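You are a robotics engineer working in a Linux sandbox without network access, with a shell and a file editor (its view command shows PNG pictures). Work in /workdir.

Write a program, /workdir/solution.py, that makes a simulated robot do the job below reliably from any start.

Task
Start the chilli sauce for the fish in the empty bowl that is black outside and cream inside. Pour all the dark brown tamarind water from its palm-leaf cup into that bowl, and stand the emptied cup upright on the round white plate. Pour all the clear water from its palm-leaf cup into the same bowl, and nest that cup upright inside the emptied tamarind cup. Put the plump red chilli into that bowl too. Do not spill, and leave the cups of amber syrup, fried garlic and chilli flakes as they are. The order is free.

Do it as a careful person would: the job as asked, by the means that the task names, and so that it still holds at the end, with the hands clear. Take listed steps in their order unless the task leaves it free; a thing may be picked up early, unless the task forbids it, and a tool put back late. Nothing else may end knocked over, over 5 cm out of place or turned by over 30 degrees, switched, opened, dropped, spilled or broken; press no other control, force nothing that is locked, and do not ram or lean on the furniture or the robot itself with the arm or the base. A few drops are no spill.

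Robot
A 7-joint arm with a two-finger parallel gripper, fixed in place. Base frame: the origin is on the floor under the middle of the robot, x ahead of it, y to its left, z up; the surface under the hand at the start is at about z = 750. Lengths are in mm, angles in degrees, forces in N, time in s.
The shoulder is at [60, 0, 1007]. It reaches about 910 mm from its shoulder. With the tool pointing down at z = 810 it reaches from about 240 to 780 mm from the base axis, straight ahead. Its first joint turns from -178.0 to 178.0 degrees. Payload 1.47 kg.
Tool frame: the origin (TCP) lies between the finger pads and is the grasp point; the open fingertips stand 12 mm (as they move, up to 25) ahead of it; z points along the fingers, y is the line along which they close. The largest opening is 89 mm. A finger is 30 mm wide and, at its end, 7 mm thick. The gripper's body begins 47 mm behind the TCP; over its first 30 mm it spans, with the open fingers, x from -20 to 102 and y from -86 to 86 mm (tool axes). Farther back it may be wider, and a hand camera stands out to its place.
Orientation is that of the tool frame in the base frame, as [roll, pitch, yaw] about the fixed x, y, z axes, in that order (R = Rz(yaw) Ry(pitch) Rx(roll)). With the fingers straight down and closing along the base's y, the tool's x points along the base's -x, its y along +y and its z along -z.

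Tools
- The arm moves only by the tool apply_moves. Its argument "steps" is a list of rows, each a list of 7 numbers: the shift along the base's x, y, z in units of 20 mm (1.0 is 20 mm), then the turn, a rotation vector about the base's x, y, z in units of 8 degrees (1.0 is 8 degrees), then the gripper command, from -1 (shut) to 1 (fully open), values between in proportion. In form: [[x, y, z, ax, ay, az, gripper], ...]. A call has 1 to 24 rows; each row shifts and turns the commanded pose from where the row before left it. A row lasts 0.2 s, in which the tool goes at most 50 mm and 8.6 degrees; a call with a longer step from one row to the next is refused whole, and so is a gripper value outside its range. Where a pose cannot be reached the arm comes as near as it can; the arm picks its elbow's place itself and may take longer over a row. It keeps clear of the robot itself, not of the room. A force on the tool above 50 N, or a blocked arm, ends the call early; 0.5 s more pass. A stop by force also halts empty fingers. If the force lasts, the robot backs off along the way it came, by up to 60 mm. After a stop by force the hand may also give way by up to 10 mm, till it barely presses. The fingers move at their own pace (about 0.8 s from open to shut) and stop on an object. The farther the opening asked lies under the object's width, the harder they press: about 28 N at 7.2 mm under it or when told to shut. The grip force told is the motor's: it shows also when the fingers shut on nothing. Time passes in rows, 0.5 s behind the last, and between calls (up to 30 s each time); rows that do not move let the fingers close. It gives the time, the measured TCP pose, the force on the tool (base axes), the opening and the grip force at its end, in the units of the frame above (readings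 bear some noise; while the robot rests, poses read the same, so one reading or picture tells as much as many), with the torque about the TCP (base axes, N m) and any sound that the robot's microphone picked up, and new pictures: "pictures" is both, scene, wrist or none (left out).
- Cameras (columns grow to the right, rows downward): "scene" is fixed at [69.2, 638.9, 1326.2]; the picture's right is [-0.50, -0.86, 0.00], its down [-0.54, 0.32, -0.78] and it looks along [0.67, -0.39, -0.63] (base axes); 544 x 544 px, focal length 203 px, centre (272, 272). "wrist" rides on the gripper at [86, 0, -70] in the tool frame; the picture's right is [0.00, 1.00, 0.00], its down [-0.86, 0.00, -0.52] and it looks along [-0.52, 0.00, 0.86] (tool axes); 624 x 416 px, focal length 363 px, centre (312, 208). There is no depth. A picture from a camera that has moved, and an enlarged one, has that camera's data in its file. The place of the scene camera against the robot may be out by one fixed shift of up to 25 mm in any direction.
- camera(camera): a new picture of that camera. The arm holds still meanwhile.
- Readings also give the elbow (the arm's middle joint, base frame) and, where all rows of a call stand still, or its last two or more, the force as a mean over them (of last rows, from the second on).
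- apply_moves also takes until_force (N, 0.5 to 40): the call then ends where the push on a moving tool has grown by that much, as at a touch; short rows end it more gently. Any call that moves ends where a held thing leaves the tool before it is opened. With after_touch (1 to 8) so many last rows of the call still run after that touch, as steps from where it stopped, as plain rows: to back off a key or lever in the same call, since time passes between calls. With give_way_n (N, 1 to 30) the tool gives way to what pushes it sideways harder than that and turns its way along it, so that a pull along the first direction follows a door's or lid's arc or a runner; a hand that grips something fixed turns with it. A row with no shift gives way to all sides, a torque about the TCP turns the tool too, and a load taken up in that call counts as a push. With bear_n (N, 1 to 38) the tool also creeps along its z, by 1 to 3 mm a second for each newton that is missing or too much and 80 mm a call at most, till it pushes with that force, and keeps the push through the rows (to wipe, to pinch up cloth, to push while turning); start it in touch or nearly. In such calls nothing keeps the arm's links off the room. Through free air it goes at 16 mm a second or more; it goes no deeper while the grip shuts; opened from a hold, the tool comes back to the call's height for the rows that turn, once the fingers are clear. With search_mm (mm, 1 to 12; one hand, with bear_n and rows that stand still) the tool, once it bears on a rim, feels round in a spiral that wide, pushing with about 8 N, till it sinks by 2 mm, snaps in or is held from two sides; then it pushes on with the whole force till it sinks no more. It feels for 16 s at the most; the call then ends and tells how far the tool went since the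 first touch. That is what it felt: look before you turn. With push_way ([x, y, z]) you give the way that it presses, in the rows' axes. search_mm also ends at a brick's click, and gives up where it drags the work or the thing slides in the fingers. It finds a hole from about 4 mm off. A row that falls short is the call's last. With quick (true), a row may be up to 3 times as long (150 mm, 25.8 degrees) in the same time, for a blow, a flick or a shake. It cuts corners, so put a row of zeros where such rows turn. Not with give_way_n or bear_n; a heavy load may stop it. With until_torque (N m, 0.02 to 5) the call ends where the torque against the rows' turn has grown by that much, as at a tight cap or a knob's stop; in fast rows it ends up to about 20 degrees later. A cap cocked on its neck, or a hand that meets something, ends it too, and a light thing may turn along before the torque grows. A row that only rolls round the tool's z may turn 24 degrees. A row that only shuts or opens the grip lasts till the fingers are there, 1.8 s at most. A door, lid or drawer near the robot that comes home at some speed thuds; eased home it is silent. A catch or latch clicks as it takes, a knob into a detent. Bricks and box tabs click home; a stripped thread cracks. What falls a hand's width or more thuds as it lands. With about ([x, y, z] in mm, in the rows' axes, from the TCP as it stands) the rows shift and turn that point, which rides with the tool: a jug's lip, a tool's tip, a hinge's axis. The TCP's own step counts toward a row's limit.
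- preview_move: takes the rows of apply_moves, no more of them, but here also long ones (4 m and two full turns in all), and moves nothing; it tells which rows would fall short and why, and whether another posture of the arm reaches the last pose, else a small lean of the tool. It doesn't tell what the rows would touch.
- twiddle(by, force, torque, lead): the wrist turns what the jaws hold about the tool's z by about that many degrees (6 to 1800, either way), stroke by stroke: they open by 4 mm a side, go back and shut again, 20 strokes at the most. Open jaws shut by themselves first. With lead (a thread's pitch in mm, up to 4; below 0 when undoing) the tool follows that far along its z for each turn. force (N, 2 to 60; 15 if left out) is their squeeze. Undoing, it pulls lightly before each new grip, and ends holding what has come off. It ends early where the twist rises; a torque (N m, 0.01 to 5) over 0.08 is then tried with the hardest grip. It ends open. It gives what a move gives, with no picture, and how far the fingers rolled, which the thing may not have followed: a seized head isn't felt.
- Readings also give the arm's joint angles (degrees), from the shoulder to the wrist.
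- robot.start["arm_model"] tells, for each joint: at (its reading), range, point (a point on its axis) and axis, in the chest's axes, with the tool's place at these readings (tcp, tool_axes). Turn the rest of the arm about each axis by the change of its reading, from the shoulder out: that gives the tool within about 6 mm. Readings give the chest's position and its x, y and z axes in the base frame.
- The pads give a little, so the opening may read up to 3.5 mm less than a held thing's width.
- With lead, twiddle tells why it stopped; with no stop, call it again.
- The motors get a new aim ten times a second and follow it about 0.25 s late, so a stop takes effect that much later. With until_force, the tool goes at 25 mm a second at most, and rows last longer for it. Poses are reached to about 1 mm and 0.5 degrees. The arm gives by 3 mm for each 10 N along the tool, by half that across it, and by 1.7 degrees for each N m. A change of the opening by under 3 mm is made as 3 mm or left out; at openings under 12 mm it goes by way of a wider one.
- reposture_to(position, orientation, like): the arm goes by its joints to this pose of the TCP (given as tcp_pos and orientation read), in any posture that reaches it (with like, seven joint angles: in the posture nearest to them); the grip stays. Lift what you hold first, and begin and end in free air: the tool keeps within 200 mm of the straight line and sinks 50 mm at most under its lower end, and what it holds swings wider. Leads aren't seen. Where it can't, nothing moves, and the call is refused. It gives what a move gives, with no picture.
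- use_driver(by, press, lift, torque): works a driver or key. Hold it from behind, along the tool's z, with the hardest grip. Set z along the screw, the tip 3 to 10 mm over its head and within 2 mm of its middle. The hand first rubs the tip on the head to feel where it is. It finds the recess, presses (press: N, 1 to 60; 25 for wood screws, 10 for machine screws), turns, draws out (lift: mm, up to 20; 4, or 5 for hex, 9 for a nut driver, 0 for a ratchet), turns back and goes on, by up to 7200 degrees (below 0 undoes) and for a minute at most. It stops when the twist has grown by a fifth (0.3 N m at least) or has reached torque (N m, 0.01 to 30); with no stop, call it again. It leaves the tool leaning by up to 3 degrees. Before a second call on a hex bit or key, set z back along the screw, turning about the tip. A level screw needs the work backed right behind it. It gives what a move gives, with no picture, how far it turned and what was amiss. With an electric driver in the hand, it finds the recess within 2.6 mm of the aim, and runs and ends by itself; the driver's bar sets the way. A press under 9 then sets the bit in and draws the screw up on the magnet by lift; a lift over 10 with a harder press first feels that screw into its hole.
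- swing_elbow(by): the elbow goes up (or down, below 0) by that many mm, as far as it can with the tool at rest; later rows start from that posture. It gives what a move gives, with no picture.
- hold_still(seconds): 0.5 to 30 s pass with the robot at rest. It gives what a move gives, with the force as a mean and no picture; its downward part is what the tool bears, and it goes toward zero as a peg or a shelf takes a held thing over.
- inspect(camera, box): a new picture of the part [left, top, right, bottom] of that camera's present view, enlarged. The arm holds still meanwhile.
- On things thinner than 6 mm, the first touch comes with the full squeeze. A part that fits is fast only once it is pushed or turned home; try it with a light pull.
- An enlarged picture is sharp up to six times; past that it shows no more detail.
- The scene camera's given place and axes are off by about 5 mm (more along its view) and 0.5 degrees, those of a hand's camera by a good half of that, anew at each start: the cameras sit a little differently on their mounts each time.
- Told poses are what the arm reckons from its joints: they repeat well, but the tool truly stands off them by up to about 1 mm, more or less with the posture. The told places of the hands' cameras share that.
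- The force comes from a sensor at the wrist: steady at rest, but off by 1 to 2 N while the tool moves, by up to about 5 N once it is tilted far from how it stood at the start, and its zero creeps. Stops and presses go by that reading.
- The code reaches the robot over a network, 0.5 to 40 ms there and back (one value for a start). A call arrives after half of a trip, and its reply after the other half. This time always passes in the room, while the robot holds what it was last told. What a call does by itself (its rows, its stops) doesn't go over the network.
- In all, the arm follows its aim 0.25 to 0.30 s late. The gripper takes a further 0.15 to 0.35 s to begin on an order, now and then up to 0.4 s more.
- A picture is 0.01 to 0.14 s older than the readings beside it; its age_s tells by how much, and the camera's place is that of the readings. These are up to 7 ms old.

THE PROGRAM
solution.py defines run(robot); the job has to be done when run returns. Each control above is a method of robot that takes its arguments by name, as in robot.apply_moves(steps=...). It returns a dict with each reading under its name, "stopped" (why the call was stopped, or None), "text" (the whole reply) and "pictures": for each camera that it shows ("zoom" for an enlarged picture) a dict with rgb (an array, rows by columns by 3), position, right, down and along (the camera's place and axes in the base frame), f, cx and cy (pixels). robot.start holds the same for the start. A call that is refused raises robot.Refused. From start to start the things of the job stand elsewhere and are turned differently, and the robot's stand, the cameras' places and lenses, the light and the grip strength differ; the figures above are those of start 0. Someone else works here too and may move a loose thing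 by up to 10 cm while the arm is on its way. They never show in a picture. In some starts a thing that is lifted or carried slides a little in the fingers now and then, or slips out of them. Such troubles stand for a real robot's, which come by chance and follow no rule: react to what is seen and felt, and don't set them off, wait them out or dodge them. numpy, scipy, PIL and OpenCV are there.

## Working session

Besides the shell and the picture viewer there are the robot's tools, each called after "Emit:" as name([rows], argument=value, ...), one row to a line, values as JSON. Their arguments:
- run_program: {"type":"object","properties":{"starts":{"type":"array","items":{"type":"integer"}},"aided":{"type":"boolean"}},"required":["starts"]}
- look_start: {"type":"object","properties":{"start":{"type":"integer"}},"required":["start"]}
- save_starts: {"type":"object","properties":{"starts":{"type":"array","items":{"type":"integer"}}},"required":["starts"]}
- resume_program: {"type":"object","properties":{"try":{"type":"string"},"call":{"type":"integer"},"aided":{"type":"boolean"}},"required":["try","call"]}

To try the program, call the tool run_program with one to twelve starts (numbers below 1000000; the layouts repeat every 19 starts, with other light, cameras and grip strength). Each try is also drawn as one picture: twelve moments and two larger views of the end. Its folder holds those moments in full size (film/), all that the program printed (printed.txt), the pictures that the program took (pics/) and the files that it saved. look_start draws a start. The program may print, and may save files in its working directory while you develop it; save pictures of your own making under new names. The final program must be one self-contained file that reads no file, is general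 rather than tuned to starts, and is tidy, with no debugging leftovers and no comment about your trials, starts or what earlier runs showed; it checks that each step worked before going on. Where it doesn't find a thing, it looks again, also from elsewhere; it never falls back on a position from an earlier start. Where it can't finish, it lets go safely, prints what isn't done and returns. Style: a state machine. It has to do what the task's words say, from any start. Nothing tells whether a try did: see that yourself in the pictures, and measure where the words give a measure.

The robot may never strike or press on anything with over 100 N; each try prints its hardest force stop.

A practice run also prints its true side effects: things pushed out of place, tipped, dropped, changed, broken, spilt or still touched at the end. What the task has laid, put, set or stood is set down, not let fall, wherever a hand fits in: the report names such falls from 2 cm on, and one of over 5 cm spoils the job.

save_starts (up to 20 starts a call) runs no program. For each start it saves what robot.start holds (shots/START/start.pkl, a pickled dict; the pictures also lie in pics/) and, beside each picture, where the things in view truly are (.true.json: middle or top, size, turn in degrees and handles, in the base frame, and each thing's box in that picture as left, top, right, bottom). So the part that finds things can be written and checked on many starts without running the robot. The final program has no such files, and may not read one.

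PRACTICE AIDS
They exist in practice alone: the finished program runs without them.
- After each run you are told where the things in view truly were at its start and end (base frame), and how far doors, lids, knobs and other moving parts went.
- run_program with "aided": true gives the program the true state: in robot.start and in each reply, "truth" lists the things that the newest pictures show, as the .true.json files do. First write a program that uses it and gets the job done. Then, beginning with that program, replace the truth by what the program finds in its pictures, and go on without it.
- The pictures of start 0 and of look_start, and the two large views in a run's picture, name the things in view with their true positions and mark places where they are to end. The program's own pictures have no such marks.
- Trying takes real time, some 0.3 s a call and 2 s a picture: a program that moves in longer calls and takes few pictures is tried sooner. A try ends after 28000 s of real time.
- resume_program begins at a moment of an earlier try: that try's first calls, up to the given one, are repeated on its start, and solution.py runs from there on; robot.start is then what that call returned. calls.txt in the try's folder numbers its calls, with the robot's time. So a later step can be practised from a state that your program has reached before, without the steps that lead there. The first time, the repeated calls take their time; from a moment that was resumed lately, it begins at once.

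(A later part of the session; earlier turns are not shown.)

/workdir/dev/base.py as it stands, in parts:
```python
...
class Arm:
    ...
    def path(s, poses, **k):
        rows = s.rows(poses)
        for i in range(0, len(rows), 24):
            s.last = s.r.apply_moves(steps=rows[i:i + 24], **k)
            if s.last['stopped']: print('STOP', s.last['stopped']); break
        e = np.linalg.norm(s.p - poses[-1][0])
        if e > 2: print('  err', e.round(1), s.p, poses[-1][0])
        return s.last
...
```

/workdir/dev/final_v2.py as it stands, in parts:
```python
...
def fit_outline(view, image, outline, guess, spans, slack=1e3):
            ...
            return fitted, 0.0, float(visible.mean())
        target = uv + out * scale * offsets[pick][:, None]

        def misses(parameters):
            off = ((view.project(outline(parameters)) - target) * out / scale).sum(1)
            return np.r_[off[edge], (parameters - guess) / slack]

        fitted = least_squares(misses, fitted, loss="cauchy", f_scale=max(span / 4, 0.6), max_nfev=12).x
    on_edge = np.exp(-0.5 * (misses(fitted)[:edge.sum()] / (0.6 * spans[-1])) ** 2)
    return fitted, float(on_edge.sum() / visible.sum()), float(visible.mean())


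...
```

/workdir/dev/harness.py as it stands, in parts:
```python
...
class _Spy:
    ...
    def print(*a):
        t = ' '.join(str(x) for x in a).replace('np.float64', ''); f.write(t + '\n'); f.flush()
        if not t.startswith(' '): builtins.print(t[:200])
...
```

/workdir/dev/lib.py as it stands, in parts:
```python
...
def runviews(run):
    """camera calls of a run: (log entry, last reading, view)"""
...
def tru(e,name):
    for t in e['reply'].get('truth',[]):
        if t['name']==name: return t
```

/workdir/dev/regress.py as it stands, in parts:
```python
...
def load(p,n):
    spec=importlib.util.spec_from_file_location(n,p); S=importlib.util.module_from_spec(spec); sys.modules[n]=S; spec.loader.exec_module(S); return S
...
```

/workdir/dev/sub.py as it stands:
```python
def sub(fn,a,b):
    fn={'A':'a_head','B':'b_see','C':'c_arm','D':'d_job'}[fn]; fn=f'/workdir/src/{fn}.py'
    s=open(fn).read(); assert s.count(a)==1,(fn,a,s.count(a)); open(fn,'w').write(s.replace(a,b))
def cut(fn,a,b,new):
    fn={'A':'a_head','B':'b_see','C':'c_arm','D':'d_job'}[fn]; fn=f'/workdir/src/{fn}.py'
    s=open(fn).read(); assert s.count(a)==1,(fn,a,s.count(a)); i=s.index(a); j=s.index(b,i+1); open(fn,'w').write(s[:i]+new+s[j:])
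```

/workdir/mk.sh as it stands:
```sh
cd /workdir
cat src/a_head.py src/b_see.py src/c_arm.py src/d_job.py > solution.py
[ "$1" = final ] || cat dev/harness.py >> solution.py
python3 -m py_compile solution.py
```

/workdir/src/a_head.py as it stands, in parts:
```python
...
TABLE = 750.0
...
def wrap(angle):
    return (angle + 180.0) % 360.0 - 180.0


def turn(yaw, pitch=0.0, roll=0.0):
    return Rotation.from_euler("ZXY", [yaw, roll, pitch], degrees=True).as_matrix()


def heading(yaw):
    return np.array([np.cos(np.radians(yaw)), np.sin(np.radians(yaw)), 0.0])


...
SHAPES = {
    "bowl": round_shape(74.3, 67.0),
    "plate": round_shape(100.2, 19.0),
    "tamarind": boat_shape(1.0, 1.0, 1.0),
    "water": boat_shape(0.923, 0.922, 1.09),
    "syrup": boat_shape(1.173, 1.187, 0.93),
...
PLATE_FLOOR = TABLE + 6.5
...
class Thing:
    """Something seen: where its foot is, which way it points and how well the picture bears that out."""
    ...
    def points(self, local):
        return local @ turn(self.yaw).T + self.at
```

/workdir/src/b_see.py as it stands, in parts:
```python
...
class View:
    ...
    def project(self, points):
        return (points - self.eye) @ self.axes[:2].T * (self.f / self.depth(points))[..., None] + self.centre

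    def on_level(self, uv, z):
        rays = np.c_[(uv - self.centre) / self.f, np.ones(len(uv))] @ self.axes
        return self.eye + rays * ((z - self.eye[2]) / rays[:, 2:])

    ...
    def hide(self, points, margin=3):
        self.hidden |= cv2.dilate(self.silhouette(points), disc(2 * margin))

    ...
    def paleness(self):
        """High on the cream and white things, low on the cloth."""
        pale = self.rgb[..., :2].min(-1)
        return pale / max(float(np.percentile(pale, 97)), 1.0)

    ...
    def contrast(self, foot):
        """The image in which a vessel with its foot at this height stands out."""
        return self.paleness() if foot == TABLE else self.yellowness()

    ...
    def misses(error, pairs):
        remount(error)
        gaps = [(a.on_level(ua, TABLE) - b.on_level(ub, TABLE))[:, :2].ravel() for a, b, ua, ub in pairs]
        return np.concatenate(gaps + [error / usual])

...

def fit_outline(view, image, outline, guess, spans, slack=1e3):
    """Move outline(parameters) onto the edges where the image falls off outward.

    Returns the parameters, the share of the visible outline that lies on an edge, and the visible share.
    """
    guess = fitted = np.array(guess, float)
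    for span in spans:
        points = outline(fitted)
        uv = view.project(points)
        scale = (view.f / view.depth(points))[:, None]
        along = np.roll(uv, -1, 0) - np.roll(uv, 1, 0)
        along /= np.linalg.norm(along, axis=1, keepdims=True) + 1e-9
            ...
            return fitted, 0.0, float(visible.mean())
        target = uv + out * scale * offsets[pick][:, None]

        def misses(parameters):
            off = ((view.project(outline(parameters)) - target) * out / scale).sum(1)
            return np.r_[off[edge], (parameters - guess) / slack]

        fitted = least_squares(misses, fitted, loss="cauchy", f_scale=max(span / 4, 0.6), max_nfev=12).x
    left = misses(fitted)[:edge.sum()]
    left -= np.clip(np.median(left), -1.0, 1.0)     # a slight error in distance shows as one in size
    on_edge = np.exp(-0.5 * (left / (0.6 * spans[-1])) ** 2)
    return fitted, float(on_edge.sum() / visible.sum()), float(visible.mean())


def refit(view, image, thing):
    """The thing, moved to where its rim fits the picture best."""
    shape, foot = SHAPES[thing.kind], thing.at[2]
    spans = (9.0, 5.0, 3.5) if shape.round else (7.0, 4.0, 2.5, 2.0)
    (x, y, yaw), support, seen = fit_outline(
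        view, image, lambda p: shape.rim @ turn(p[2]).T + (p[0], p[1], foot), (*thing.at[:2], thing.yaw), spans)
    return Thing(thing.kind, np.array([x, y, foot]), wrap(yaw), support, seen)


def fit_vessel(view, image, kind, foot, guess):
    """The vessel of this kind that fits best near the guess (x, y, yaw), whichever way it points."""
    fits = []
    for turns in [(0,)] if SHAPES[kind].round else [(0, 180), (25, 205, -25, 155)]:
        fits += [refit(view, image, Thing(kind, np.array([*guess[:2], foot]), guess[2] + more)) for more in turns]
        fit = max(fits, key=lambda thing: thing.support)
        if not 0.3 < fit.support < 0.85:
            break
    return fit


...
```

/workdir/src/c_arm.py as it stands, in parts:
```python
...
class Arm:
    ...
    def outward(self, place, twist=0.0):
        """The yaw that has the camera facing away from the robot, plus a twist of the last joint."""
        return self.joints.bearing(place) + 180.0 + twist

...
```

```bash
cd /workdir && cat > dev/cupfit.py <<'E'
exec(open('/workdir/dev/lib.py').read())
ims=[]
for e,l,mk in runviews('runs/062_start27'):
    if e['n'] in (123,126,128,161):
        v=mk(); im=cv2.imread(v.file); at=np.array([605,148,750.]) if e['n']<150 else v.on_level(np.array([[312.,260]]),785)[0]*(1,1,0)+(0,0,750)
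        y0=16 if e['n']<150 else l['orientation'][2]
        for yaw,col in ((y0,(0,255,0)),(y0+180,(0,0,255))):
            t=refit(v,v.paleness(),Thing('water',at,yaw)); sh=SHAPES['water']
            p,sup,seen=fit_outline(v,v.paleness(),lambda p:sh.rim@turn(p[2]).T+(p[0],p[1],TABLE+p[3]),(*t.at[:2],t.yaw,0),(7.,4.,2.5,2.))
            print(e['n'],t.at.round(1),round(t.yaw,1),round(t.support,2),'| free',p,round(sup,2))
            for u in v.project(t.points(sh.rim)): cv2.circle(im,tuple(int(round(x)) for x in u),1,col,-1)
        ims.append(cv2.resize(im[116:,162:462],None,fx=2,fy=2))
cv2.imwrite('/tmp/a.png',np.vstack([np.hstack(ims[:2]),np.hstack(ims[2:])]))
E
python3 dev/cupfit.py; grep -h "sight_again.* \(water\|tamarind\) .* 1.00 " runs/0{25,36,59,62}*/log.txt | awk '{print $3,$4}' | sort | uniq -c | tr '\n' ';'
```

```text
123 [606.3 149.9 750. ] 16.4 0.92 | free [606.2  150.06  16.07   3.6 ] 0.93
123 [604.6 149.4 750. ] -165.8 0.82 | free [ 604.26  149.28 -163.39    4.78] 0.91
126 [606.2 150.3 750. ] 14.5 0.81 | free [607.36 150.65  15.95   3.01] 0.91
126 [609.  150.8 750. ] -160.6 0.55 | free [ 609.31  151.32 -163.27    2.76] 0.56
128 [605.8 150.1 750. ] 12.9 0.7 | free [607.39 150.    15.88   3.31] 0.93
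128 [609.3 150.  750. ] -158.2 0.52 | free [ 609.33  150.62 -162.01    2.45] 0.53
161 [505.2 200.4 750. ] 25.6 0.91 | free [506.22 200.94  26.28   2.15] 0.93
161 [496.3 196.2 750. ] -146.6 0.3 | free [ 502.49  197.66 -149.94    8.49] 0.44
      1 tamarind 0.65;      2 tamarind 0.66;      2 tamarind 0.67;      1 tamarind 0.68;      1 tamarind 0.70;      1 tamarind 0.72;      1 tamarind 0.90;      3 tamarind 0.91;      5 tamarind 0.92;      6 tamarind 0.93;      8 tamarind 0.94;      9 tamarind 0.95;      2 tamarind 0.96;      1 tamarind 0.97;      2 water 0.68;      1 water 0.85;      1 water 0.87;      4 water 0.88;      7 water 0.89;     12 water 0.90;     13 water 0.91;      8 water 0.92;     17 water 0.93;      6 water 0.94;      2 water 0.95;
```

View /tmp/a.png

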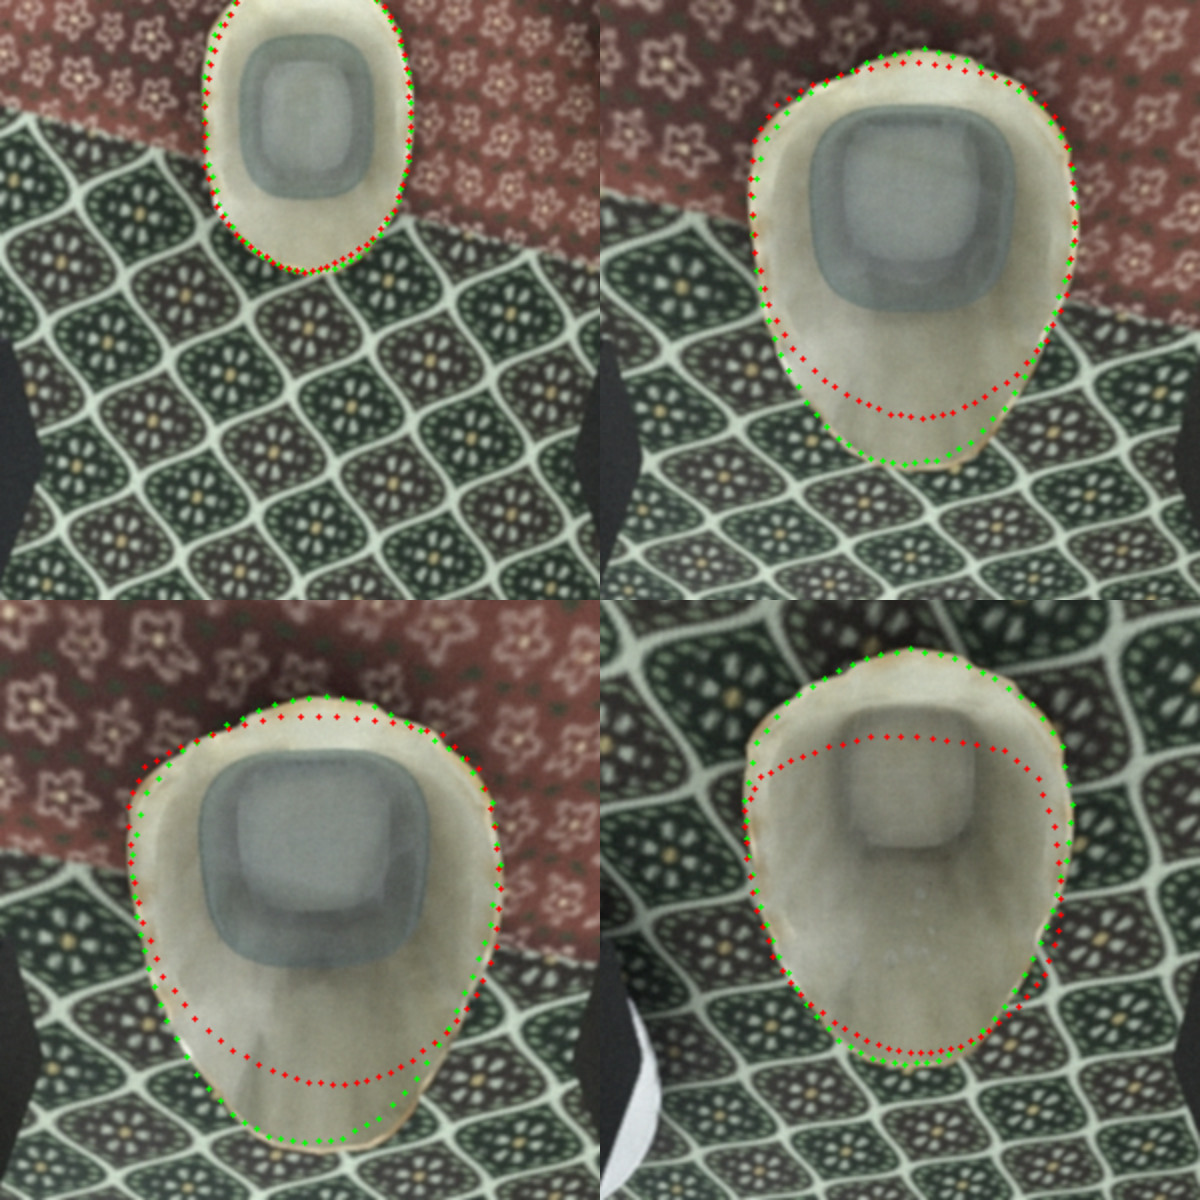

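```bash
cd /workdir && grep -H "sight_again.* \(water\|tamarind\) 0.[67]. 1.00 " runs/0{25,36,59,62}*/log.txt; cat > dev/freeh.py <<'E'
exec(open('/workdir/dev/lib.py').read())
def start_truth(s):
    d={}
    for f in glob.glob(f'/workdir/shots/{s%19}/pics/*.true.json'):
        for t in json.load(open(f))['things']: d[t['name']]=t
    return d
NAME={'tamarind':'tamarind cup','water':'water cup','bowl':'cereal bowl','plate':'side plate'}
def fit(v,im,kind,g,foot,slack):
    sh=SHAPES[kind]; spans=(9.,5.,3.5) if sh.round else (7.,4.,2.5,2.)
    return fit_outline(v,im,lambda p:sh.rim@turn(p[2]).T+(p[0],p[1],foot+p[3]),(*g,0),spans,np.array([1e3,1e3,1e3,slack]))
rows=[]; rng=np.random.default_rng(0)
for run in sys.argv[1:]:
    for e,l,mk in runviews(run):
        if e['state']=='survey' or 'truth' not in e['reply']: continue
        v=mk()
        if e['held']:
            tcp,R=v.tool; ax=R@e['hold'][1].T; at=tcp-ax@e['hold'][0]
            rim=np.array([(x, y, 9.0) for x in (-55, 55) for y in (-22, 22)]) if e['item']=='chilli' else SHAPES[e['item']].rim@turn(e['flip']).T
            v.hide(np.vstack([rim,rim*(.45,.55,0)])@ax.T+at,margin=6)
        kinds={'pick':[e['item']],'nest':['tamarind'],'stand':['plate','tamarind'],'pour':['bowl'],'lay_chilli':['bowl']}.get(e['state'],[])
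        for kind in kinds:
            t=tru(e,NAME.get(kind))
            if not t or (e['held'] and kind==e['item']) or t['tilt']>1: continue
            foot=TABLE if t['foot_top_z'][0]<753 else PLATE_FLOOR
            if kind=='tamarind' and e['state']=='nest' and not e['held']: continue
            im=v.contrast(foot); true=np.array([*t['centre'][:2],t['yaw']]); g=true+rng.normal(0,(2,2,2))
            res=[]
            for slack in (1e-3,0.5,1.0,3.0):
                p,sup,seen=fit(v,im,kind,g,foot,slack); d=np.r_[p[:2]-true[:2],0]; y=true[2]
                res.append([d@heading(y),d@heading(y+90),wrap(p[2]-y),p[3],sup])
            if seen>0.12: rows.append((run,e['n'],kind,e['state'],e['held'],v.eye[2],seen,np.array(res)))
pickle.dump(rows,open('/tmp/freeh.pkl','wb'))
E
time timeout 570 python3 dev/freeh.py runs/036_* runs/025_* runs/037_* runs/024_* runs/023_*
cat > dev/freeh2.py <<'E'
import pickle,numpy as np,collections
np.set_printoptions(suppress=True,precision=2,linewidth=170)
G=collections.defaultdict(list)
for run,n,kind,state,held,z,seen,res in pickle.load(open('/tmp/freeh.pkl','rb')):
    if seen>0.9 or held: G[kind,state,held,'low' if z<940 else 'high'].append(res)
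for k,v in sorted(G.items()):
    v=np.array(v); print(k,len(v))
    for i,s in enumerate((0,.5,1,3)):
        r=v[:,i]; print('   slack',s,'mean',r[:,:4].mean(0),'sd',r[:,:4].std(0),'max',np.abs(r[:,:4]).max(0),'sup min %.2f p10 %.2f'%(r[:,4].min(),np.percentile(r[:,4],10)))
E
python3 dev/freeh2.py
```

```text
runs/036_start222/log.txt:  sight_again 49 tamarind 0.66 1.00 1.2
runs/036_start222/log.txt:  sight_again 189 tamarind 0.67 1.00 0.7
runs/036_start222/log.txt:  sight_again 252 tamarind 0.66 1.00 0.7
runs/036_start222/log.txt:  sight_again 307 tamarind 0.65 1.00 1.0
runs/036_start222/log.txt:  sight_again 366 tamarind 0.68 1.00 0.3
runs/036_start222/log.txt:  sight_again 417 tamarind 0.70 1.00 0.3
runs/036_start222/log.txt:  sight_again 474 tamarind 0.67 1.00 0.7
runs/036_start222/log.txt:  sight_again 531 tamarind 0.72 1.00 0.4
runs/036_start222/log.txt:  sight_again 588 water 0.68 1.00 0.4
runs/062_start27/log.txt:  sight_again 128 water 0.68 1.00 0.4
('bowl', 'lay_chilli', True, 'high') 32
   slack 0 mean [ 0.27 -0.54  0.43  0.  ] sd [1.07 1.67 3.66 0.  ] max [ 3.16  6.33 12.04  0.  ] sup min 0.88 p10 0.96
   slack 0.5 mean [ 0.28 -0.54  0.29  0.6 ] sd [1.05 1.65 4.09 0.71] max [ 2.85  6.23 12.05  3.57] sup min 0.96 p10 0.98
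   slack 1 mean [ 0.28 -0.54  0.57  0.64] sd [1.04 1.65 4.24 0.71] max [ 2.84  6.23 12.45  3.55] sup min 0.96 p10 0.98
   slack 3 mean [ 0.27 -0.55  0.94  0.64] sd [1.06 1.65 4.75 0.75] max [ 2.83  6.25 12.46  3.66] sup min 0.96 p10 0.98
('bowl', 'lay_chilli', True, 'low') 32
   slack 0 mean [ 0.21 -0.54  0.67  0.  ] sd [1.11 1.73 3.06 0.  ] max [ 3.36  6.55 13.1   0.  ] sup min 0.82 p10 0.97
   slack 0.5 mean [ 0.24 -0.52  0.72  0.88] sd [1.06 1.71 3.05 0.67] max [ 2.84  6.4  13.03  3.63] sup min 0.97 p10 0.97
   slack 1 mean [ 0.24 -0.52  0.79  0.9 ] sd [1.06 1.71 3.37 0.67] max [ 2.84  6.4  13.16  3.64] sup min 0.97 p10 0.98
   slack 3 mean [ 0.24 -0.52  1.16  0.93] sd [1.06 1.71 5.15 0.66] max [ 2.84  6.39 15.12  3.63] sup min 0.97 p10 0.98
('bowl', 'pour', True, 'high') 72
   slack 0 mean [ 0.45  0.14 -0.59  0.  ] sd [1.82 1.14 3.86 0.  ] max [ 6.74  2.73 15.41  0.  ] sup min 0.90 p10 0.98
   slack 0.5 mean [ 0.48  0.11 -0.66  0.5 ] sd [1.88 1.19 3.95 0.77] max [ 6.98  2.87 15.41  3.5 ] sup min 0.98 p10 0.99
   slack 1 mean [ 0.47  0.11 -0.81  0.54] sd [1.87 1.18 4.01 0.76] max [ 6.95  2.91 15.41  3.48] sup min 0.97 p10 0.99
   slack 3 mean [ 0.47  0.12 -1.22  0.58] sd [1.88 1.18 4.61 0.78] max [ 6.97  2.89 14.63  3.52] sup min 0.97 p10 0.99
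('bowl', 'pour', True, 'low') 125
   slack 0 mean [ 0.38  0.15 -0.3   0.  ] sd [1.97 1.26 5.82 0.  ] max [ 7.2   3.46 23.88  0.  ] sup min 0.93 p10 0.99
   slack 0.5 mean [0.36 0.13 0.02 0.3 ] sd [1.89 1.27 6.23 0.63] max [ 6.51  3.4  23.73  3.54] sup min 0.97 p10 0.99
   slack 1 mean [ 0.36  0.13 -0.17  0.43] sd [1.88 1.25 5.9  0.65] max [ 6.5   3.35 23.71  3.58] sup min 0.97 p10 1.00
   slack 3 mean [ 0.35  0.13 -0.67  0.52] sd [1.87 1.26 4.62 0.73] max [ 6.45  3.33 15.93  3.63] sup min 0.97 p10 1.00
('plate', 'stand', False, 'high') 29
   slack 0 mean [-0.01  0.14  2.32  0.  ] sd [0.81 0.9  4.14 0.  ] max [ 1.59  2.25 14.    0.  ] sup min 0.98 p10 0.99
   slack 0.5 mean [-0.01  0.14  3.09  0.31] sd [0.81 0.89 4.74 0.45] max [ 1.59  2.25 20.79  1.65] sup min 0.98 p10 0.99
   slack 1 mean [-0.    0.15  2.17  0.34] sd [0.81 0.89 3.8  0.46] max [ 1.59  2.25 13.44  1.68] sup min 0.99 p10 0.99
   slack 3 mean [-0.01  0.15  2.9   0.35] sd [0.81 0.89 4.08 0.48] max [ 1.61  2.18 12.63  1.7 ] sup min 0.98 p10 0.99
('plate', 'stand', True, 'high') 87
   slack 0 mean [-8.97 -4.4  -0.6   0.  ] sd [0.32 0.35 2.51 0.  ] max [9.66 5.05 5.32 0.  ] sup min 0.90 p10 0.92
   slack 0.5 mean [-7.91 -2.32 -0.72  3.49] sd [0.49 0.51 2.63 0.18] max [8.96 3.4  6.03 3.97] sup min 0.99 p10 1.00
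   slack 1 mean [-7.91 -2.32 -0.65  3.5 ] sd [0.49 0.51 2.62 0.18] max [8.97 3.39 6.02 3.99] sup min 0.99 p10 1.00
   slack 3 mean [-7.91 -2.31 -0.5   3.52] sd [0.5  0.51 2.61 0.18] max [8.98 3.39 5.11 4.02] sup min 0.99 p10 1.00
('plate', 'stand', True, 'low') 106
   slack 0 mean [-2.37  0.02 -0.46  0.  ] sd [3.44 1.65 4.43 0.  ] max [16.33 13.91 26.75  0.  ] sup min 0.00 p10 0.68
   slack 0.5 mean [-2.88 -0.68 -0.21  1.91] sd [3.69 1.11 3.86 1.65] max [ 7.53  2.35 27.58  4.24] sup min 0.00 p10 0.99
   slack 1 mean [-2.89 -0.67 -0.44  1.93] sd [3.69 1.13 3.57 1.66] max [ 7.57  2.32 22.84  4.23] sup min 0.00 p10 0.98
   slack 3 mean [-2.91 -0.65 -0.76  1.97] sd [3.67 1.12 3.36 1.63] max [7.54 2.07 8.97 4.29] sup min 0.00 p10 0.98
('tamarind', 'nest', True, 'high') 40
   slack 0 mean [-0.65 -0.34 -0.62 -0.  ] sd [0.7  0.81 0.49 0.  ] max [2.16 2.47 1.49 0.  ] sup min 0.94 p10 0.95
   slack 0.5 mean [-0.64 -0.34 -0.63 -0.  ] sd [0.7  0.81 0.52 0.05] max [2.16 2.47 1.59 0.16] sup min 0.95 p10 0.95
   slack 1 mean [-0.62 -0.34 -0.57 -0.06] sd [0.71 0.81 0.53 0.37] max [2.14 2.46 1.68 2.11] sup min 0.95 p10 0.95
   slack 3 mean [-0.56 -0.34 -0.64 -0.03] sd [0.7  0.81 0.58 0.65] max [2.01 2.39 1.58 2.22] sup min 0.95 p10 0.96
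('tamarind', 'nest', True, 'low') 83
   slack 0 mean [-0.59 -0.3  -1.43 -0.  ] sd [0.78 0.93 0.9  0.  ] max [2.17 2.68 3.75 0.  ] sup min 0.94 p10 0.95
   slack 0.5 mean [-0.58 -0.3  -1.45 -0.01] sd [0.78 0.93 0.84 0.04] max [2.18 2.68 3.75 0.12] sup min 0.94 p10 0.95
   slack 1 mean [-0.57 -0.32 -1.5  -0.04] sd [0.78 0.95 0.93 0.16] max [2.15 2.65 3.77 0.78] sup min 0.94 p10 0.95
   slack 3 mean [-0.51 -0.3  -1.48 -0.14] sd [0.79 0.93 0.75 0.64] max [2.15 2.57 3.89 2.02] sup min 0.94 p10 0.95
('tamarind', 'pick', False, 'high') 42
   slack 0 mean [ 0.19 -1.02  0.13 -0.  ] sd [1.97 2.34 0.27 0.  ] max [4.85 7.45 0.87 0.  ] sup min 0.92 p10 0.95
   slack 0.5 mean [ 0.22 -1.05  0.11 -0.69] sd [1.97 2.32 0.26 0.78] max [4.85 7.46 0.67 2.48] sup min 0.92 p10 0.96
   slack 1 mean [ 0.22 -1.05  0.11 -0.77] sd [1.97 2.32 0.27 0.78] max [4.85 7.42 0.67 2.53] sup min 0.91 p10 0.96
   slack 3 mean [ 0.21 -1.04  0.09 -0.83] sd [1.96 2.31 0.35 0.85] max [4.86 7.41 1.27 2.55] sup min 0.69 p10 0.95
('tamarind', 'pick', False, 'low') 84
   slack 0 mean [ 0.41 -0.78 -0.41 -0.  ] sd [1.98 2.25 1.45 0.  ] max [4.69 6.14 5.31 0.  ] sup min 0.66 p10 0.74
   slack 0.5 mean [ 0.23 -0.69 -0.04  0.33] sd [1.62 2.03 0.33 1.43] max [3.53 5.17 0.77 3.53] sup min 0.91 p10 0.93
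   slack 1 mean [ 0.23 -0.69 -0.04  0.31] sd [1.62 2.03 0.33 1.45] max [3.53 5.2  0.78 3.55] sup min 0.91 p10 0.93
   slack 3 mean [ 0.23 -0.69 -0.04  0.29] sd [1.62 2.03 0.33 1.48] max [3.55 5.17 0.78 3.54] sup min 0.91 p10 0.93
('tamarind', 'stand', False, 'high') 29
   slack 0 mean [-0.59 -0.51  0.    0.  ] sd [0.87 0.86 0.32 0.  ] max [1.93 2.42 0.57 0.  ] sup min 0.96 p10 0.97
   slack 0.5 mean [-0.59 -0.52  0.01  0.18] sd [0.87 0.87 0.32 0.7 ] max [1.89 2.44 0.57 1.88] sup min 0.96 p10 0.97
   slack 1 mean [-0.58 -0.51  0.    0.22] sd [0.87 0.87 0.32 0.79] max [1.91 2.43 0.58 2.01] sup min 0.96 p10 0.97
   slack 3 mean [-0.58 -0.5  -0.01  0.29] sd [0.87 0.87 0.32 0.92] max [1.9  2.41 0.56 2.02] sup min 0.96 p10 0.97
('water', 'pick', False, 'high') 74
   slack 0 mean [-0.08 -0.27 -0.35 -0.  ] sd [0.98 1.02 0.39 0.  ] max [4.84 5.83 1.35 0.  ] sup min 0.90 p10 0.92
   slack 0.5 mean [-0.05 -0.3  -0.3  -0.43] sd [0.99 1.01 0.37 0.67] max [4.85 5.82 1.22 2.93] sup min 0.90 p10 0.92
   slack 1 mean [-0.05 -0.31 -0.3  -0.54] sd [0.99 1.01 0.35 0.7 ] max [4.86 5.78 1.29 2.92] sup min 0.90 p10 0.92
   slack 3 mean [-0.04 -0.31 -0.29 -0.68] sd [0.99 1.01 0.36 0.79] max [4.86 5.76 1.33 2.9 ] sup min 0.90 p10 0.92
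('water', 'pick', False, 'low') 151
   slack 0 mean [ 0.05 -0.31 -0.52 -0.  ] sd [1.28 1.01 0.58 0.  ] max [5.51 4.81 2.85 0.  ] sup min 0.76 p10 0.89
   slack 0.5 mean [ 0.28 -0.33 -0.44 -0.2 ] sd [1.24 0.99 0.47 0.82] max [3.75 4.73 2.15 3.38] sup min 0.87 p10 0.90
   slack 1 mean [ 0.33 -0.34 -0.42 -0.22] sd [1.25 0.98 0.46 0.86] max [3.75 4.72 1.82 3.37] sup min 0.86 p10 0.90
   slack 3 mean [ 0.37 -0.34 -0.4  -0.25] sd [1.26 0.98 0.46 0.92] max [3.83 4.72 1.84 3.38] sup min 0.87 p10 0.90
real	1m17.895s
user	1m14.009s
sys	0m0.890s
```

```bash
cd /workdir && grep -n "slack" src/b_see.py; python3 - <<'E'
import sys; sys.path.insert(0,'dev')
from sub import *
sub('B','''    left = misses(fitted)[:edge.sum()]
    left -= np.clip(np.median(left), -1.0, 1.0)     # a slight error in distance shows as one in size
    on_edge = np.exp(-0.5 * (left / (0.6 * spans[-1])) ** 2)
''','''    on_edge = np.exp(-0.5 * (misses(fitted)[:edge.sum()] / (0.6 * spans[-1])) ** 2)
''')
sub('B','''def fit_outline(view, image, outline, guess, spans, slack=1e3):
    """Move outline(parameters) onto the edges where the image falls off outward.

''','''def fit_outline(view, image, outline, guess, slack, spans):
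    """Move outline(parameters) onto the edges where the image falls off outward; little slack holds one back.

''')
cut('B','''def refit(view, image, thing):''','''def fit_vessel(''','''def refit(view, image, thing):
    """The thing, moved to where its rim fits the picture best; the rim may seem a little high or low."""
    shape, foot = SHAPES[thing.kind], thing.at[2]

    def outline(parameters):
        x, y, yaw, rise = parameters
        return shape.rim @ turn(yaw).T + (x, y, foot + 7.0 * np.tanh(rise / 7.0))

    spans = (9.0, 5.0, 3.5) if shape.round else (7.0, 4.0, 2.5, 2.0)
    (x, y, yaw, _), support, seen = fit_outline(
        view, image, outline, (*thing.at[:2], thing.yaw, 0.0), (1e3, 1e3, 1e3, 0.7), spans)
    return Thing(thing.kind, np.array([x, y, foot]), wrap(yaw), support, seen)


''')
E
sh mk.sh final; cat > dev/flipm.py <<'E'
exec(open('/workdir/dev/regress.py').read().split('def det')[0])
import collections
NAME={'tamarind':'tamarind cup','water':'water cup'}
G=collections.defaultdict(list)
for run in sys.argv[1:]:
    for e,l,mk in runviews(run):
        if e['held'] or 'truth' not in e['reply'] or e['state'] not in('pick','stand','check','nest'): continue
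        kind=e['item'] if e['state']=='pick' else 'tamarind'
        t=tru(e,NAME.get(kind))
        if not t or t['tilt']>1: continue
        v=mk(); foot=TABLE if t['foot_top_z'][0]<753 else PLATE_FLOOR; im=v.contrast(foot); r=[]
        for S in (O,N):
            f=[S.refit(v,im,S.Thing(kind,np.array([*t['centre'][:2],foot]),t['yaw']+m)) for m in (0,180)]
            r+=[f[0].support,f[0].support-f[1].support]
        if f[0].seen>0.9: G[kind,e['state'],'low' if v.eye[2]<940 else 'high'].append(r)
for k,v in sorted(G.items()):
    v=np.array(v); print(k,len(v),'old sup min %.2f margin'%v[:,0].min(),np.percentile(v[:,1],(0,10,50)),'| new sup min %.2f margin'%v[:,2].min(),np.percentile(v[:,3],(0,10,50)))
E
time python3 dev/flipm.py $(ls -d runs/036_* runs/025_* runs/037_* runs/024_* runs/023_* | grep -v 036_start222)
```

```text
163:def fit_outline(view, image, outline, guess, spans, slack=1e3):
193:            return np.r_[off[edge], (parameters - guess) / slack]
('tamarind', 'check', 'high') 33 old sup min 0.85 margin [0.01 0.02 0.04] | new sup min 0.90 margin [0.02 0.03 0.04]
('tamarind', 'nest', 'high') 30 old sup min 0.86 margin [0.01 0.02 0.04] | new sup min 0.89 margin [0.03 0.03 0.04]
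('tamarind', 'nest', 'low') 1 old sup min 0.72 margin [0.2 0.2 0.2] | new sup min 0.72 margin [0.19 0.19 0.19]
('tamarind', 'pick', 'high') 34 old sup min 0.90 margin [0.04 0.05 0.06] | new sup min 0.95 margin [0.04 0.05 0.06]
('tamarind', 'pick', 'low') 68 old sup min 0.87 margin [0.22 0.28 0.36] | new sup min 0.91 margin [0.24 0.29 0.36]
('tamarind', 'stand', 'high') 29 old sup min 0.95 margin [0.04 0.04 0.05] | new sup min 0.96 margin [0.03 0.04 0.05]
('water', 'pick', 'high') 73 old sup min 0.88 margin [0.   0.01 0.02] | new sup min 0.90 margin [-0.    0.01  0.02]
('water', 'pick', 'low') 148 old sup min 0.73 margin [0.14 0.22 0.31] | new sup min 0.87 margin [0.18 0.23 0.31]
real	0m30.841s
user	0m30.670s
sys	0m0.361s
```

```bash
cd /workdir && ls && wc -l src/*.py solution.py && cat mk.sh && ls runs | tail -5
```

```text
__pycache__
dev
mk.sh
mkx.sh
ov.py
pics
runs
shots
solution.py
src
start0
   115 src/a_head.py
   391 src/b_see.py
   275 src/c_arm.py
   538 src/d_job.py
  1319 solution.py
  2638 total
cd /workdir
cat src/a_head.py src/b_see.py src/c_arm.py src/d_job.py > solution.py
[ "$1" = final ] || cat dev/harness.py >> solution.py
python3 -m py_compile solution.py
063_start1
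064_start7
065_start7
066_start7
067_start1
```

```bash
cd /workdir && cat src/a_head.py src/c_arm.py
```

```text
"""Start the chilli sauce: chilli, tamarind water and clear water go into the bowl, the cups onto the plate.

Lengths are in mm, angles in degrees, places in the base frame. The job is the state machine `Job`.
"""
from collections import Counter
from dataclasses import dataclass, replace

import cv2
import numpy as np
from scipy import ndimage
from scipy.optimize import least_squares
from scipy.spatial.transform import Rotation

TABLE = 750.0
WORK_AREA = (150.0, 790.0, -480.0, 780.0)       # x from, x to, y from, y to

CAMERA = np.array([86.0, 0.0, -70.0])           # the wrist camera in the tool frame
CAMERA_LEAN = 31.0
OPEN = 89.0
HANDY = (255.0, 675.0)                          # distances from the shoulder's axis at which the hand turns freely
DOWN = np.diag([-1.0, 1.0, -1.0])               # fingers down, camera behind the heading
UP = np.array([0.0, 0.0, 1.0])


# ---------------------------------------------------------------- geometry

def wrap(angle):
    return (angle + 180.0) % 360.0 - 180.0


def turn(yaw, pitch=0.0, roll=0.0):
    return Rotation.from_euler("ZXY", [yaw, roll, pitch], degrees=True).as_matrix()


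def heading(yaw):
    return np.array([np.cos(np.radians(yaw)), np.sin(np.radians(yaw)), 0.0])


def apart(a, b):
    return float(np.hypot(a[0] - b[0], a[1] - b[1]))


def tip_length(opening):
    """How far the fingertips stand ahead of the TCP."""
    return float(np.interp(opening, [15, 45, 59, 75, OPEN], [25.1, 23.4, 21.0, 17.0, 12.3]))


# ---------------------------------------------------------------- the things

@dataclass(frozen=True, eq=False)
class Shape:
    """A vessel, known by its rim: points round it, counter-clockwise, from the middle of its foot."""
    rim: np.ndarray
    round: bool

    @property
    def length(self):
        return float(np.ptp(self.rim[:, 0]))

    @property
    def width(self):
        return float(np.ptp(self.rim[:, 1]))

    @property
    def height(self):
        return float(self.rim[:, 2].mean())


def round_shape(radius, height):
    return Shape(np.array([heading(a) * radius + UP * height for a in range(0, 360, 4)]), True)


def boat_shape(*scale):
    """A palm-leaf cup: a boat with its low end toward +x and its high end toward -x."""
    side = np.array([(51, 0, 33.8), (49.2, 8.1, 33.8), (44.9, 16, 33.3), (39, 24, 31.8), (29.2, 31.1, 30.7),
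                     (15.2, 35, 30.7), (0, 35.6, 30.6), (-15, 34.5, 30.3), (-29, 31, 32), (-39.5, 24.3, 36.6),
                     (-45.5, 16.1, 41.5), (-48.9, 8, 43.7), (-50.2, 0, 44.1)])
    loop = np.vstack([side, side[-2::-1] * (1, -1, 1)])
    steps = np.arange(0, len(loop) - 1, 1 / 3)
    return Shape(np.stack([np.interp(steps, range(len(loop)), c) for c in loop.T], 1) * scale, False)


SHAPES = {
    "bowl": round_shape(74.3, 67.0),
    "plate": round_shape(100.2, 19.0),
    "tamarind": boat_shape(1.0, 1.0, 1.0),
    "water": boat_shape(0.923, 0.922, 1.09),
    "syrup": boat_shape(1.173, 1.187, 0.93),
    "garlic": boat_shape(0.923, 0.922, 0.93),
}

GRIP_WIDTH = {"tamarind": 64.0, "water": 59.0, "chilli": 19.0}
GRIP_HEIGHT = {"tamarind": 25.0, "water": 27.0, "chilli": 27.5}     # of the TCP over the thing's foot
NEST_GRIP_HEIGHT = 46.0                         # keeps the fingertips above the lower cup's rim
PLATE_FLOOR = TABLE + 6.5
NEST_FLOOR = PLATE_FLOOR + 5.2
OBSTACLES = {                                   # radius and top of a cylinder round the thing
    "bowl": (76.0, 819.0), "plate": (100.0, 771.0), "bottle": (50.0, 1050.0),
    "tamarind": (46.0, 795.0), "water": (43.0, 799.0), "syrup": (54.0, 792.0), "garlic": (43.0, 792.0),
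}


@dataclass
class Thing:
    """Something seen: where its foot is, which way it points and how well the picture bears that out."""
    kind: str
    at: np.ndarray
    yaw: float = 0.0
    support: float = 1.0
    seen: float = 1.0

    def points(self, local):
        return local @ turn(self.yaw).T + self.at


# ---------------------------------------------------------------- moving

class Setback(Exception):
    """A step did not work out; the state machine decides how to go on."""


class Dropped(Setback):
    """The held thing has left the fingers."""


@dataclass(frozen=True, eq=False)
class Pose:
    """Place and attitude of the hand or of what it holds. A positive pitch dips the end at the heading."""
    at: np.ndarray
    yaw: float
    pitch: float = 0.0
    roll: float = 0.0

    @property
    def axes(self):
        return turn(self.yaw, self.pitch, self.roll)

    def points(self, local):
        return local @ self.axes.T + self.at

    def shifted(self, by):
        return replace(self, at=self.at + by)

    def at_height(self, z):
        return replace(self, at=np.array([self.at[0], self.at[1], z]))


@dataclass(frozen=True, eq=False)
class Hold:
    """Where the tool is in the frame of the held thing."""
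    shift: np.ndarray
    axes: np.ndarray

    def tool(self, pose):
        return pose.at + pose.axes @ self.shift, pose.axes @ self.axes


BARE = Hold(np.zeros(3), DOWN)


def finger_points(opening, side):
    """Corners of one finger and its linkage in the tool frame."""
    tip = tip_length(opening)
    return np.array([(x, side * (opening / 2 + y), z) for x in (-16, 16)
                     for y, z in ((-1, tip), (8, tip), (-1, -47), (25, tip - 38), (42, -47))])


def hand_points(opening):
    """Points on the outside of the fingers, the gripper's body, the camera and the wrist."""
    body = [(x, y, z) for x, y in ((-22, 0), (-22, 45), (-22, -45), (60, 0), (104, 18), (104, -18)) for z in (-47, -95)]
    wrist = [(48 * c, 48 * s, z) for c, s, _ in map(heading, range(0, 360, 60)) for z in (-130, -200, -280)]
    return np.vstack([finger_points(opening, 1), finger_points(opening, -1), body, wrist])


class Kinematics:
    """The arm's joints, to tell beforehand which poses it reaches with its elbow up."""
    EASY = np.array([(-120, 120), (-48, 100), (-1, 1), (38, 174), (-120, 120), (-20, 150), (-169, 169)])

    def __init__(self, start):
        model = start["arm_model"]
        chest, origin = np.array(start["chest axes"]), np.array(start["chest position"])
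        self.angles = np.array(model["at"])
        self.points = np.array(model["point"]) @ chest + origin
        self.axes = np.array(model["axis"]) @ chest
        self.axes /= np.linalg.norm(self.axes, axis=1, keepdims=True)
        self.tcp = np.array(model["tcp"]) @ chest + origin
        self.tool_axes = (np.array(model["tool_axes"]) @ chest).T
        self.shoulder = self.points[0]

    def bearing(self, place):
        return float(np.degrees(np.arctan2(place[1] - self.shoulder[1], place[0] - self.shoulder[0])))

    def forward(self, angles):
        spin, shift, points, axes = np.eye(3), np.zeros(3), [], []
        turns = Rotation.from_rotvec(self.axes * (angles - self.angles)[:, None], degrees=True).as_matrix()
        for point, axis, joint in zip(self.points, self.axes, turns):
            points.append(spin @ point + shift)
            axes.append(spin @ axis)
            shift = shift + spin @ (point - joint @ point)
            spin = spin @ joint
        return spin @ self.tcp + shift, spin @ self.tool_axes, np.array(points), np.array(axes)

    def posture(self, tcp, tool_axes):
        """Joint angles for this tool pose, or None if it is not within easy reach."""
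        bearing = self.bearing(tcp)
        facing = np.degrees(np.arctan2(-tool_axes[0, 1], tool_axes[1, 1]))
        angles = np.array([bearing, 10, 0, 100, 0, 70, wrap(bearing + 180 - facing)], float)
        for _ in range(30):
            place, attitude, points, axes = self.forward(angles)
            miss = np.r_[(tcp - place) / 300, Rotation.from_matrix(tool_axes @ attitude.T).as_rotvec()]
            if np.abs(miss).max() < 5e-4:
                easy = np.all((angles >= self.EASY[:, 0]) & (angles <= self.EASY[:, 1]))
                return angles if easy else None
            jacobian = np.vstack([np.cross(axes, place - points).T / 300, axes.T])
            jacobian[:, 2] = 0
            change = jacobian.T @ np.linalg.solve(jacobian @ jacobian.T + 1e-4 * np.eye(6), miss)
            angles += np.degrees(change * min(1.0, 0.4 / np.abs(change).max()))
        return None


class Arm:
    """Smooth, checked moves of the hand or of what it holds, and pictures from the wrist."""

    def __init__(self, robot):
        self.robot = robot
        self.reading = robot.start
        self.joints = Kinematics(robot.start)
        self.command = float(np.clip(2 * self.opening / OPEN - 1, -1, 1))
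        self.hold = BARE
        self.mount_error = np.zeros(6)

    @property
    def opening(self):
        return self.reading["width"]

    @property
    def holding(self):
        return self.hold is not BARE

    @property
    def tool(self):
        attitude = Rotation.from_euler("xyz", self.reading["orientation"], degrees=True)
        return np.array(self.reading["tcp_pos"], float), attitude.as_matrix()

    @property
    def pose(self):
        tcp, tool_axes = self.tool
        axes = tool_axes @ self.hold.axes.T
        yaw, roll, pitch = Rotation.from_matrix(axes).as_euler("ZXY", degrees=True)
        return Pose(tcp - axes @ self.hold.shift, yaw, pitch, roll)

    def outward(self, place, twist=0.0):
        """The yaw that has the camera facing away from the robot, plus a twist of the last joint."""
        return self.joints.bearing(place) + 180.0 + twist

    def handier(self, place, play):
        """The place, shifted by up to play if it is awkwardly near to the robot or far from it."""
        radius = apart(place, self.joints.shoulder)
        return place + heading(self.joints.bearing(place)) * np.clip(np.clip(radius, *HANDY) - radius, -play, play)

    def twist(self, pose):
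        return wrap(pose.yaw - self.outward(pose.at))

    def reaches(self, pose):
        return self.joints.posture(*self.hold.tool(pose)) is not None

    def hand(self, pose, opening=None):
        tcp, tool_axes = self.hold.tool(pose)
        return hand_points(opening or self.opening) @ tool_axes.T + tcp

    def between(self, start, goal, share, tuck=0.0):
        """A pose on the way: straight, but round the robot's column and never through the last joint's end."""
        at = start.at + (goal.at - start.at) * share
        radius = apart(at, self.joints.shoulder)
        least = min(apart(start.at, self.joints.shoulder), apart(goal.at, self.joints.shoulder), 300.0)
        wanted = max(radius - tuck * np.sin(np.pi * share), least)
        at = at + heading(self.joints.bearing(at)) * (wanted - radius)
        twist, pitch, roll = (a + (b - a) * share for a, b in (
            (self.twist(start), self.twist(goal)), (start.pitch, goal.pitch), (start.roll, goal.roll)))
        return Pose(at, self.outward(at, twist), pitch, roll)

    def move(self, goal, speed=200.0, spin=38.0, tuck=0.0):
        """Go to the goal, easing in and out; speed and spin are the top rates, per second."""
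        start = self.pose
        self.follow(lambda share: self.between(start, goal, share, tuck), speed, spin)

    def follow(self, path, speed, spin):
        tools = [self.hold.tool(path(share)) for share in np.linspace(0, 1, 21)]
        steps = np.array([self._step(a, b) for a, b in zip(tools, tools[1:])])
        seconds = 20 * max(np.linalg.norm(steps[:, :3], axis=1).max() / speed,
                           np.linalg.norm(steps[:, 3:], axis=1).max() / spin)
        parts = int(np.ceil(seconds / 4.0 + 1e-6))
        rates = np.ones(int(np.ceil(seconds / parts / 0.2)) + 3)
        ramp = np.minimum(np.arange(len(rates)), np.arange(len(rates))[::-1])
        rates = np.minimum((ramp + 1) / 4.0, rates)
        for part in range(parts):
            poses = [path((part + share) / parts) for share in np.cumsum(rates) / rates.sum()]
            self._run(poses)
            if self.reading["stopped"]:
                raise Setback(f"the move was stopped ({self.reading['stopped']})")
            short = self._step(self.tool, self.hold.tool(poses[-1]))
            if np.linalg.norm(short[:3]) > 8 or np.linalg.norm(short[3:]) > 6:
                raise Setback("the arm fell short of its goal")

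    def lower(self, goal, force=3.5, step=3.0):
        """Go slowly to the goal; tells whether a touch ended the move."""
        start = self.pose
        count = int(np.clip(np.linalg.norm(goal.at - start.at) / step, 2, 24))
        return self.feel([self.between(start, goal, share) for share in np.arange(1, count + 1) / count], force)

    def feel(self, poses, force):
        """Go slowly through these poses; tells whether a touch with this force ended the move."""
        self._run(poses, until_force=force)
        return bool(self.reading["stopped"])

    def reposture(self, pose):
        """Go by the joints to the elbow-up posture for this pose."""
        tcp, tool_axes = self.hold.tool(pose)
        angles = self.joints.posture(tcp, tool_axes)
        if angles is None:
            raise Setback("the pose is out of reach")
        orientation = Rotation.from_matrix(tool_axes).as_euler("xyz", degrees=True)
        self._call("reposture_to", position=tcp.tolist(), orientation=orientation.tolist(), like=angles.tolist())

    def grip(self, opening):
        self.command = float(np.clip(2 * opening / OPEN - 1, -1, 1))
        self._call("apply_moves", steps=[[0, 0, 0, 0, 0, 0, self.command]])

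    def close_on(self, width, gently):
        """Close on a thing of about this width, if gently then step by step; tells whether it is held."""
        for opening in np.arange(width + 7, width - 12, -3.0) if gently else (width + 6, width - 14):
            self.grip(opening)
            if self.reading["grasp_force"] >= 5.0:
                return abs(self.opening - width) < 6
        return False

    def take_up(self, pose):
        """From now on, move the thing in the fingers, which has this pose."""
        tcp, tool_axes = self.tool
        self.hold = Hold(pose.axes.T @ (tcp - pose.at), pose.axes.T @ tool_axes)

    def let_go(self, opening):
        """Ease the grip first, so that the thing settles between the fingers, then open."""
        self.hold = BARE
        self.grip(self.opening + 3.5)
        self.grip(opening)

    def wait(self, seconds):
        self._call("hold_still", seconds=seconds)

    def look(self):
        self._call("camera", camera="wrist")
        return self.view()

    def view(self):
        view = View(self.reading["pictures"]["wrist"], self.mount_error)
        tcp, tool_axes = self.tool
        for side in (1, -1):
            view.hide(finger_points(self.opening, side) @ tool_axes.T + tcp)
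        return view

    @staticmethod
    def _step(a, b):
        return np.r_[b[0] - a[0], Rotation.from_matrix(b[1] @ a[1].T).as_rotvec(degrees=True)]

    def _run(self, poses, **options):
        tools = [self.tool] + [self.hold.tool(pose) for pose in poses]
        rows = [(self._step(a, b) / (20, 20, 20, 8, 8, 8)).tolist() + [self.command] for a, b in zip(tools, tools[1:])]
        self._call("apply_moves", steps=rows, **options)

    def _call(self, name, **arguments):
        try:
            reply = getattr(self.robot, name)(**arguments)
        except self.robot.Refused as refusal:
            raise Setback(f"{name} was refused ({refusal})") from None
        self.reading = {**self.reading, **reply}
        if self.holding and self.reading["grasp_force"] < 2.0:
            self._regain_grip()

    def _regain_grip(self):
        """Tighten a grip that has gone slack; if the fingers meet nothing, the thing is gone."""
        hold, stopped, self.hold = self.hold, self.reading["stopped"], BARE
        for _ in range(2):
            self.grip(max(self.opening - 3.5, 4.0))
            if self.reading["grasp_force"] >= 2.0:
                self.hold, self.reading["stopped"] = hold, stopped
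                return
        raise Dropped("the thing slipped out of the fingers")
```

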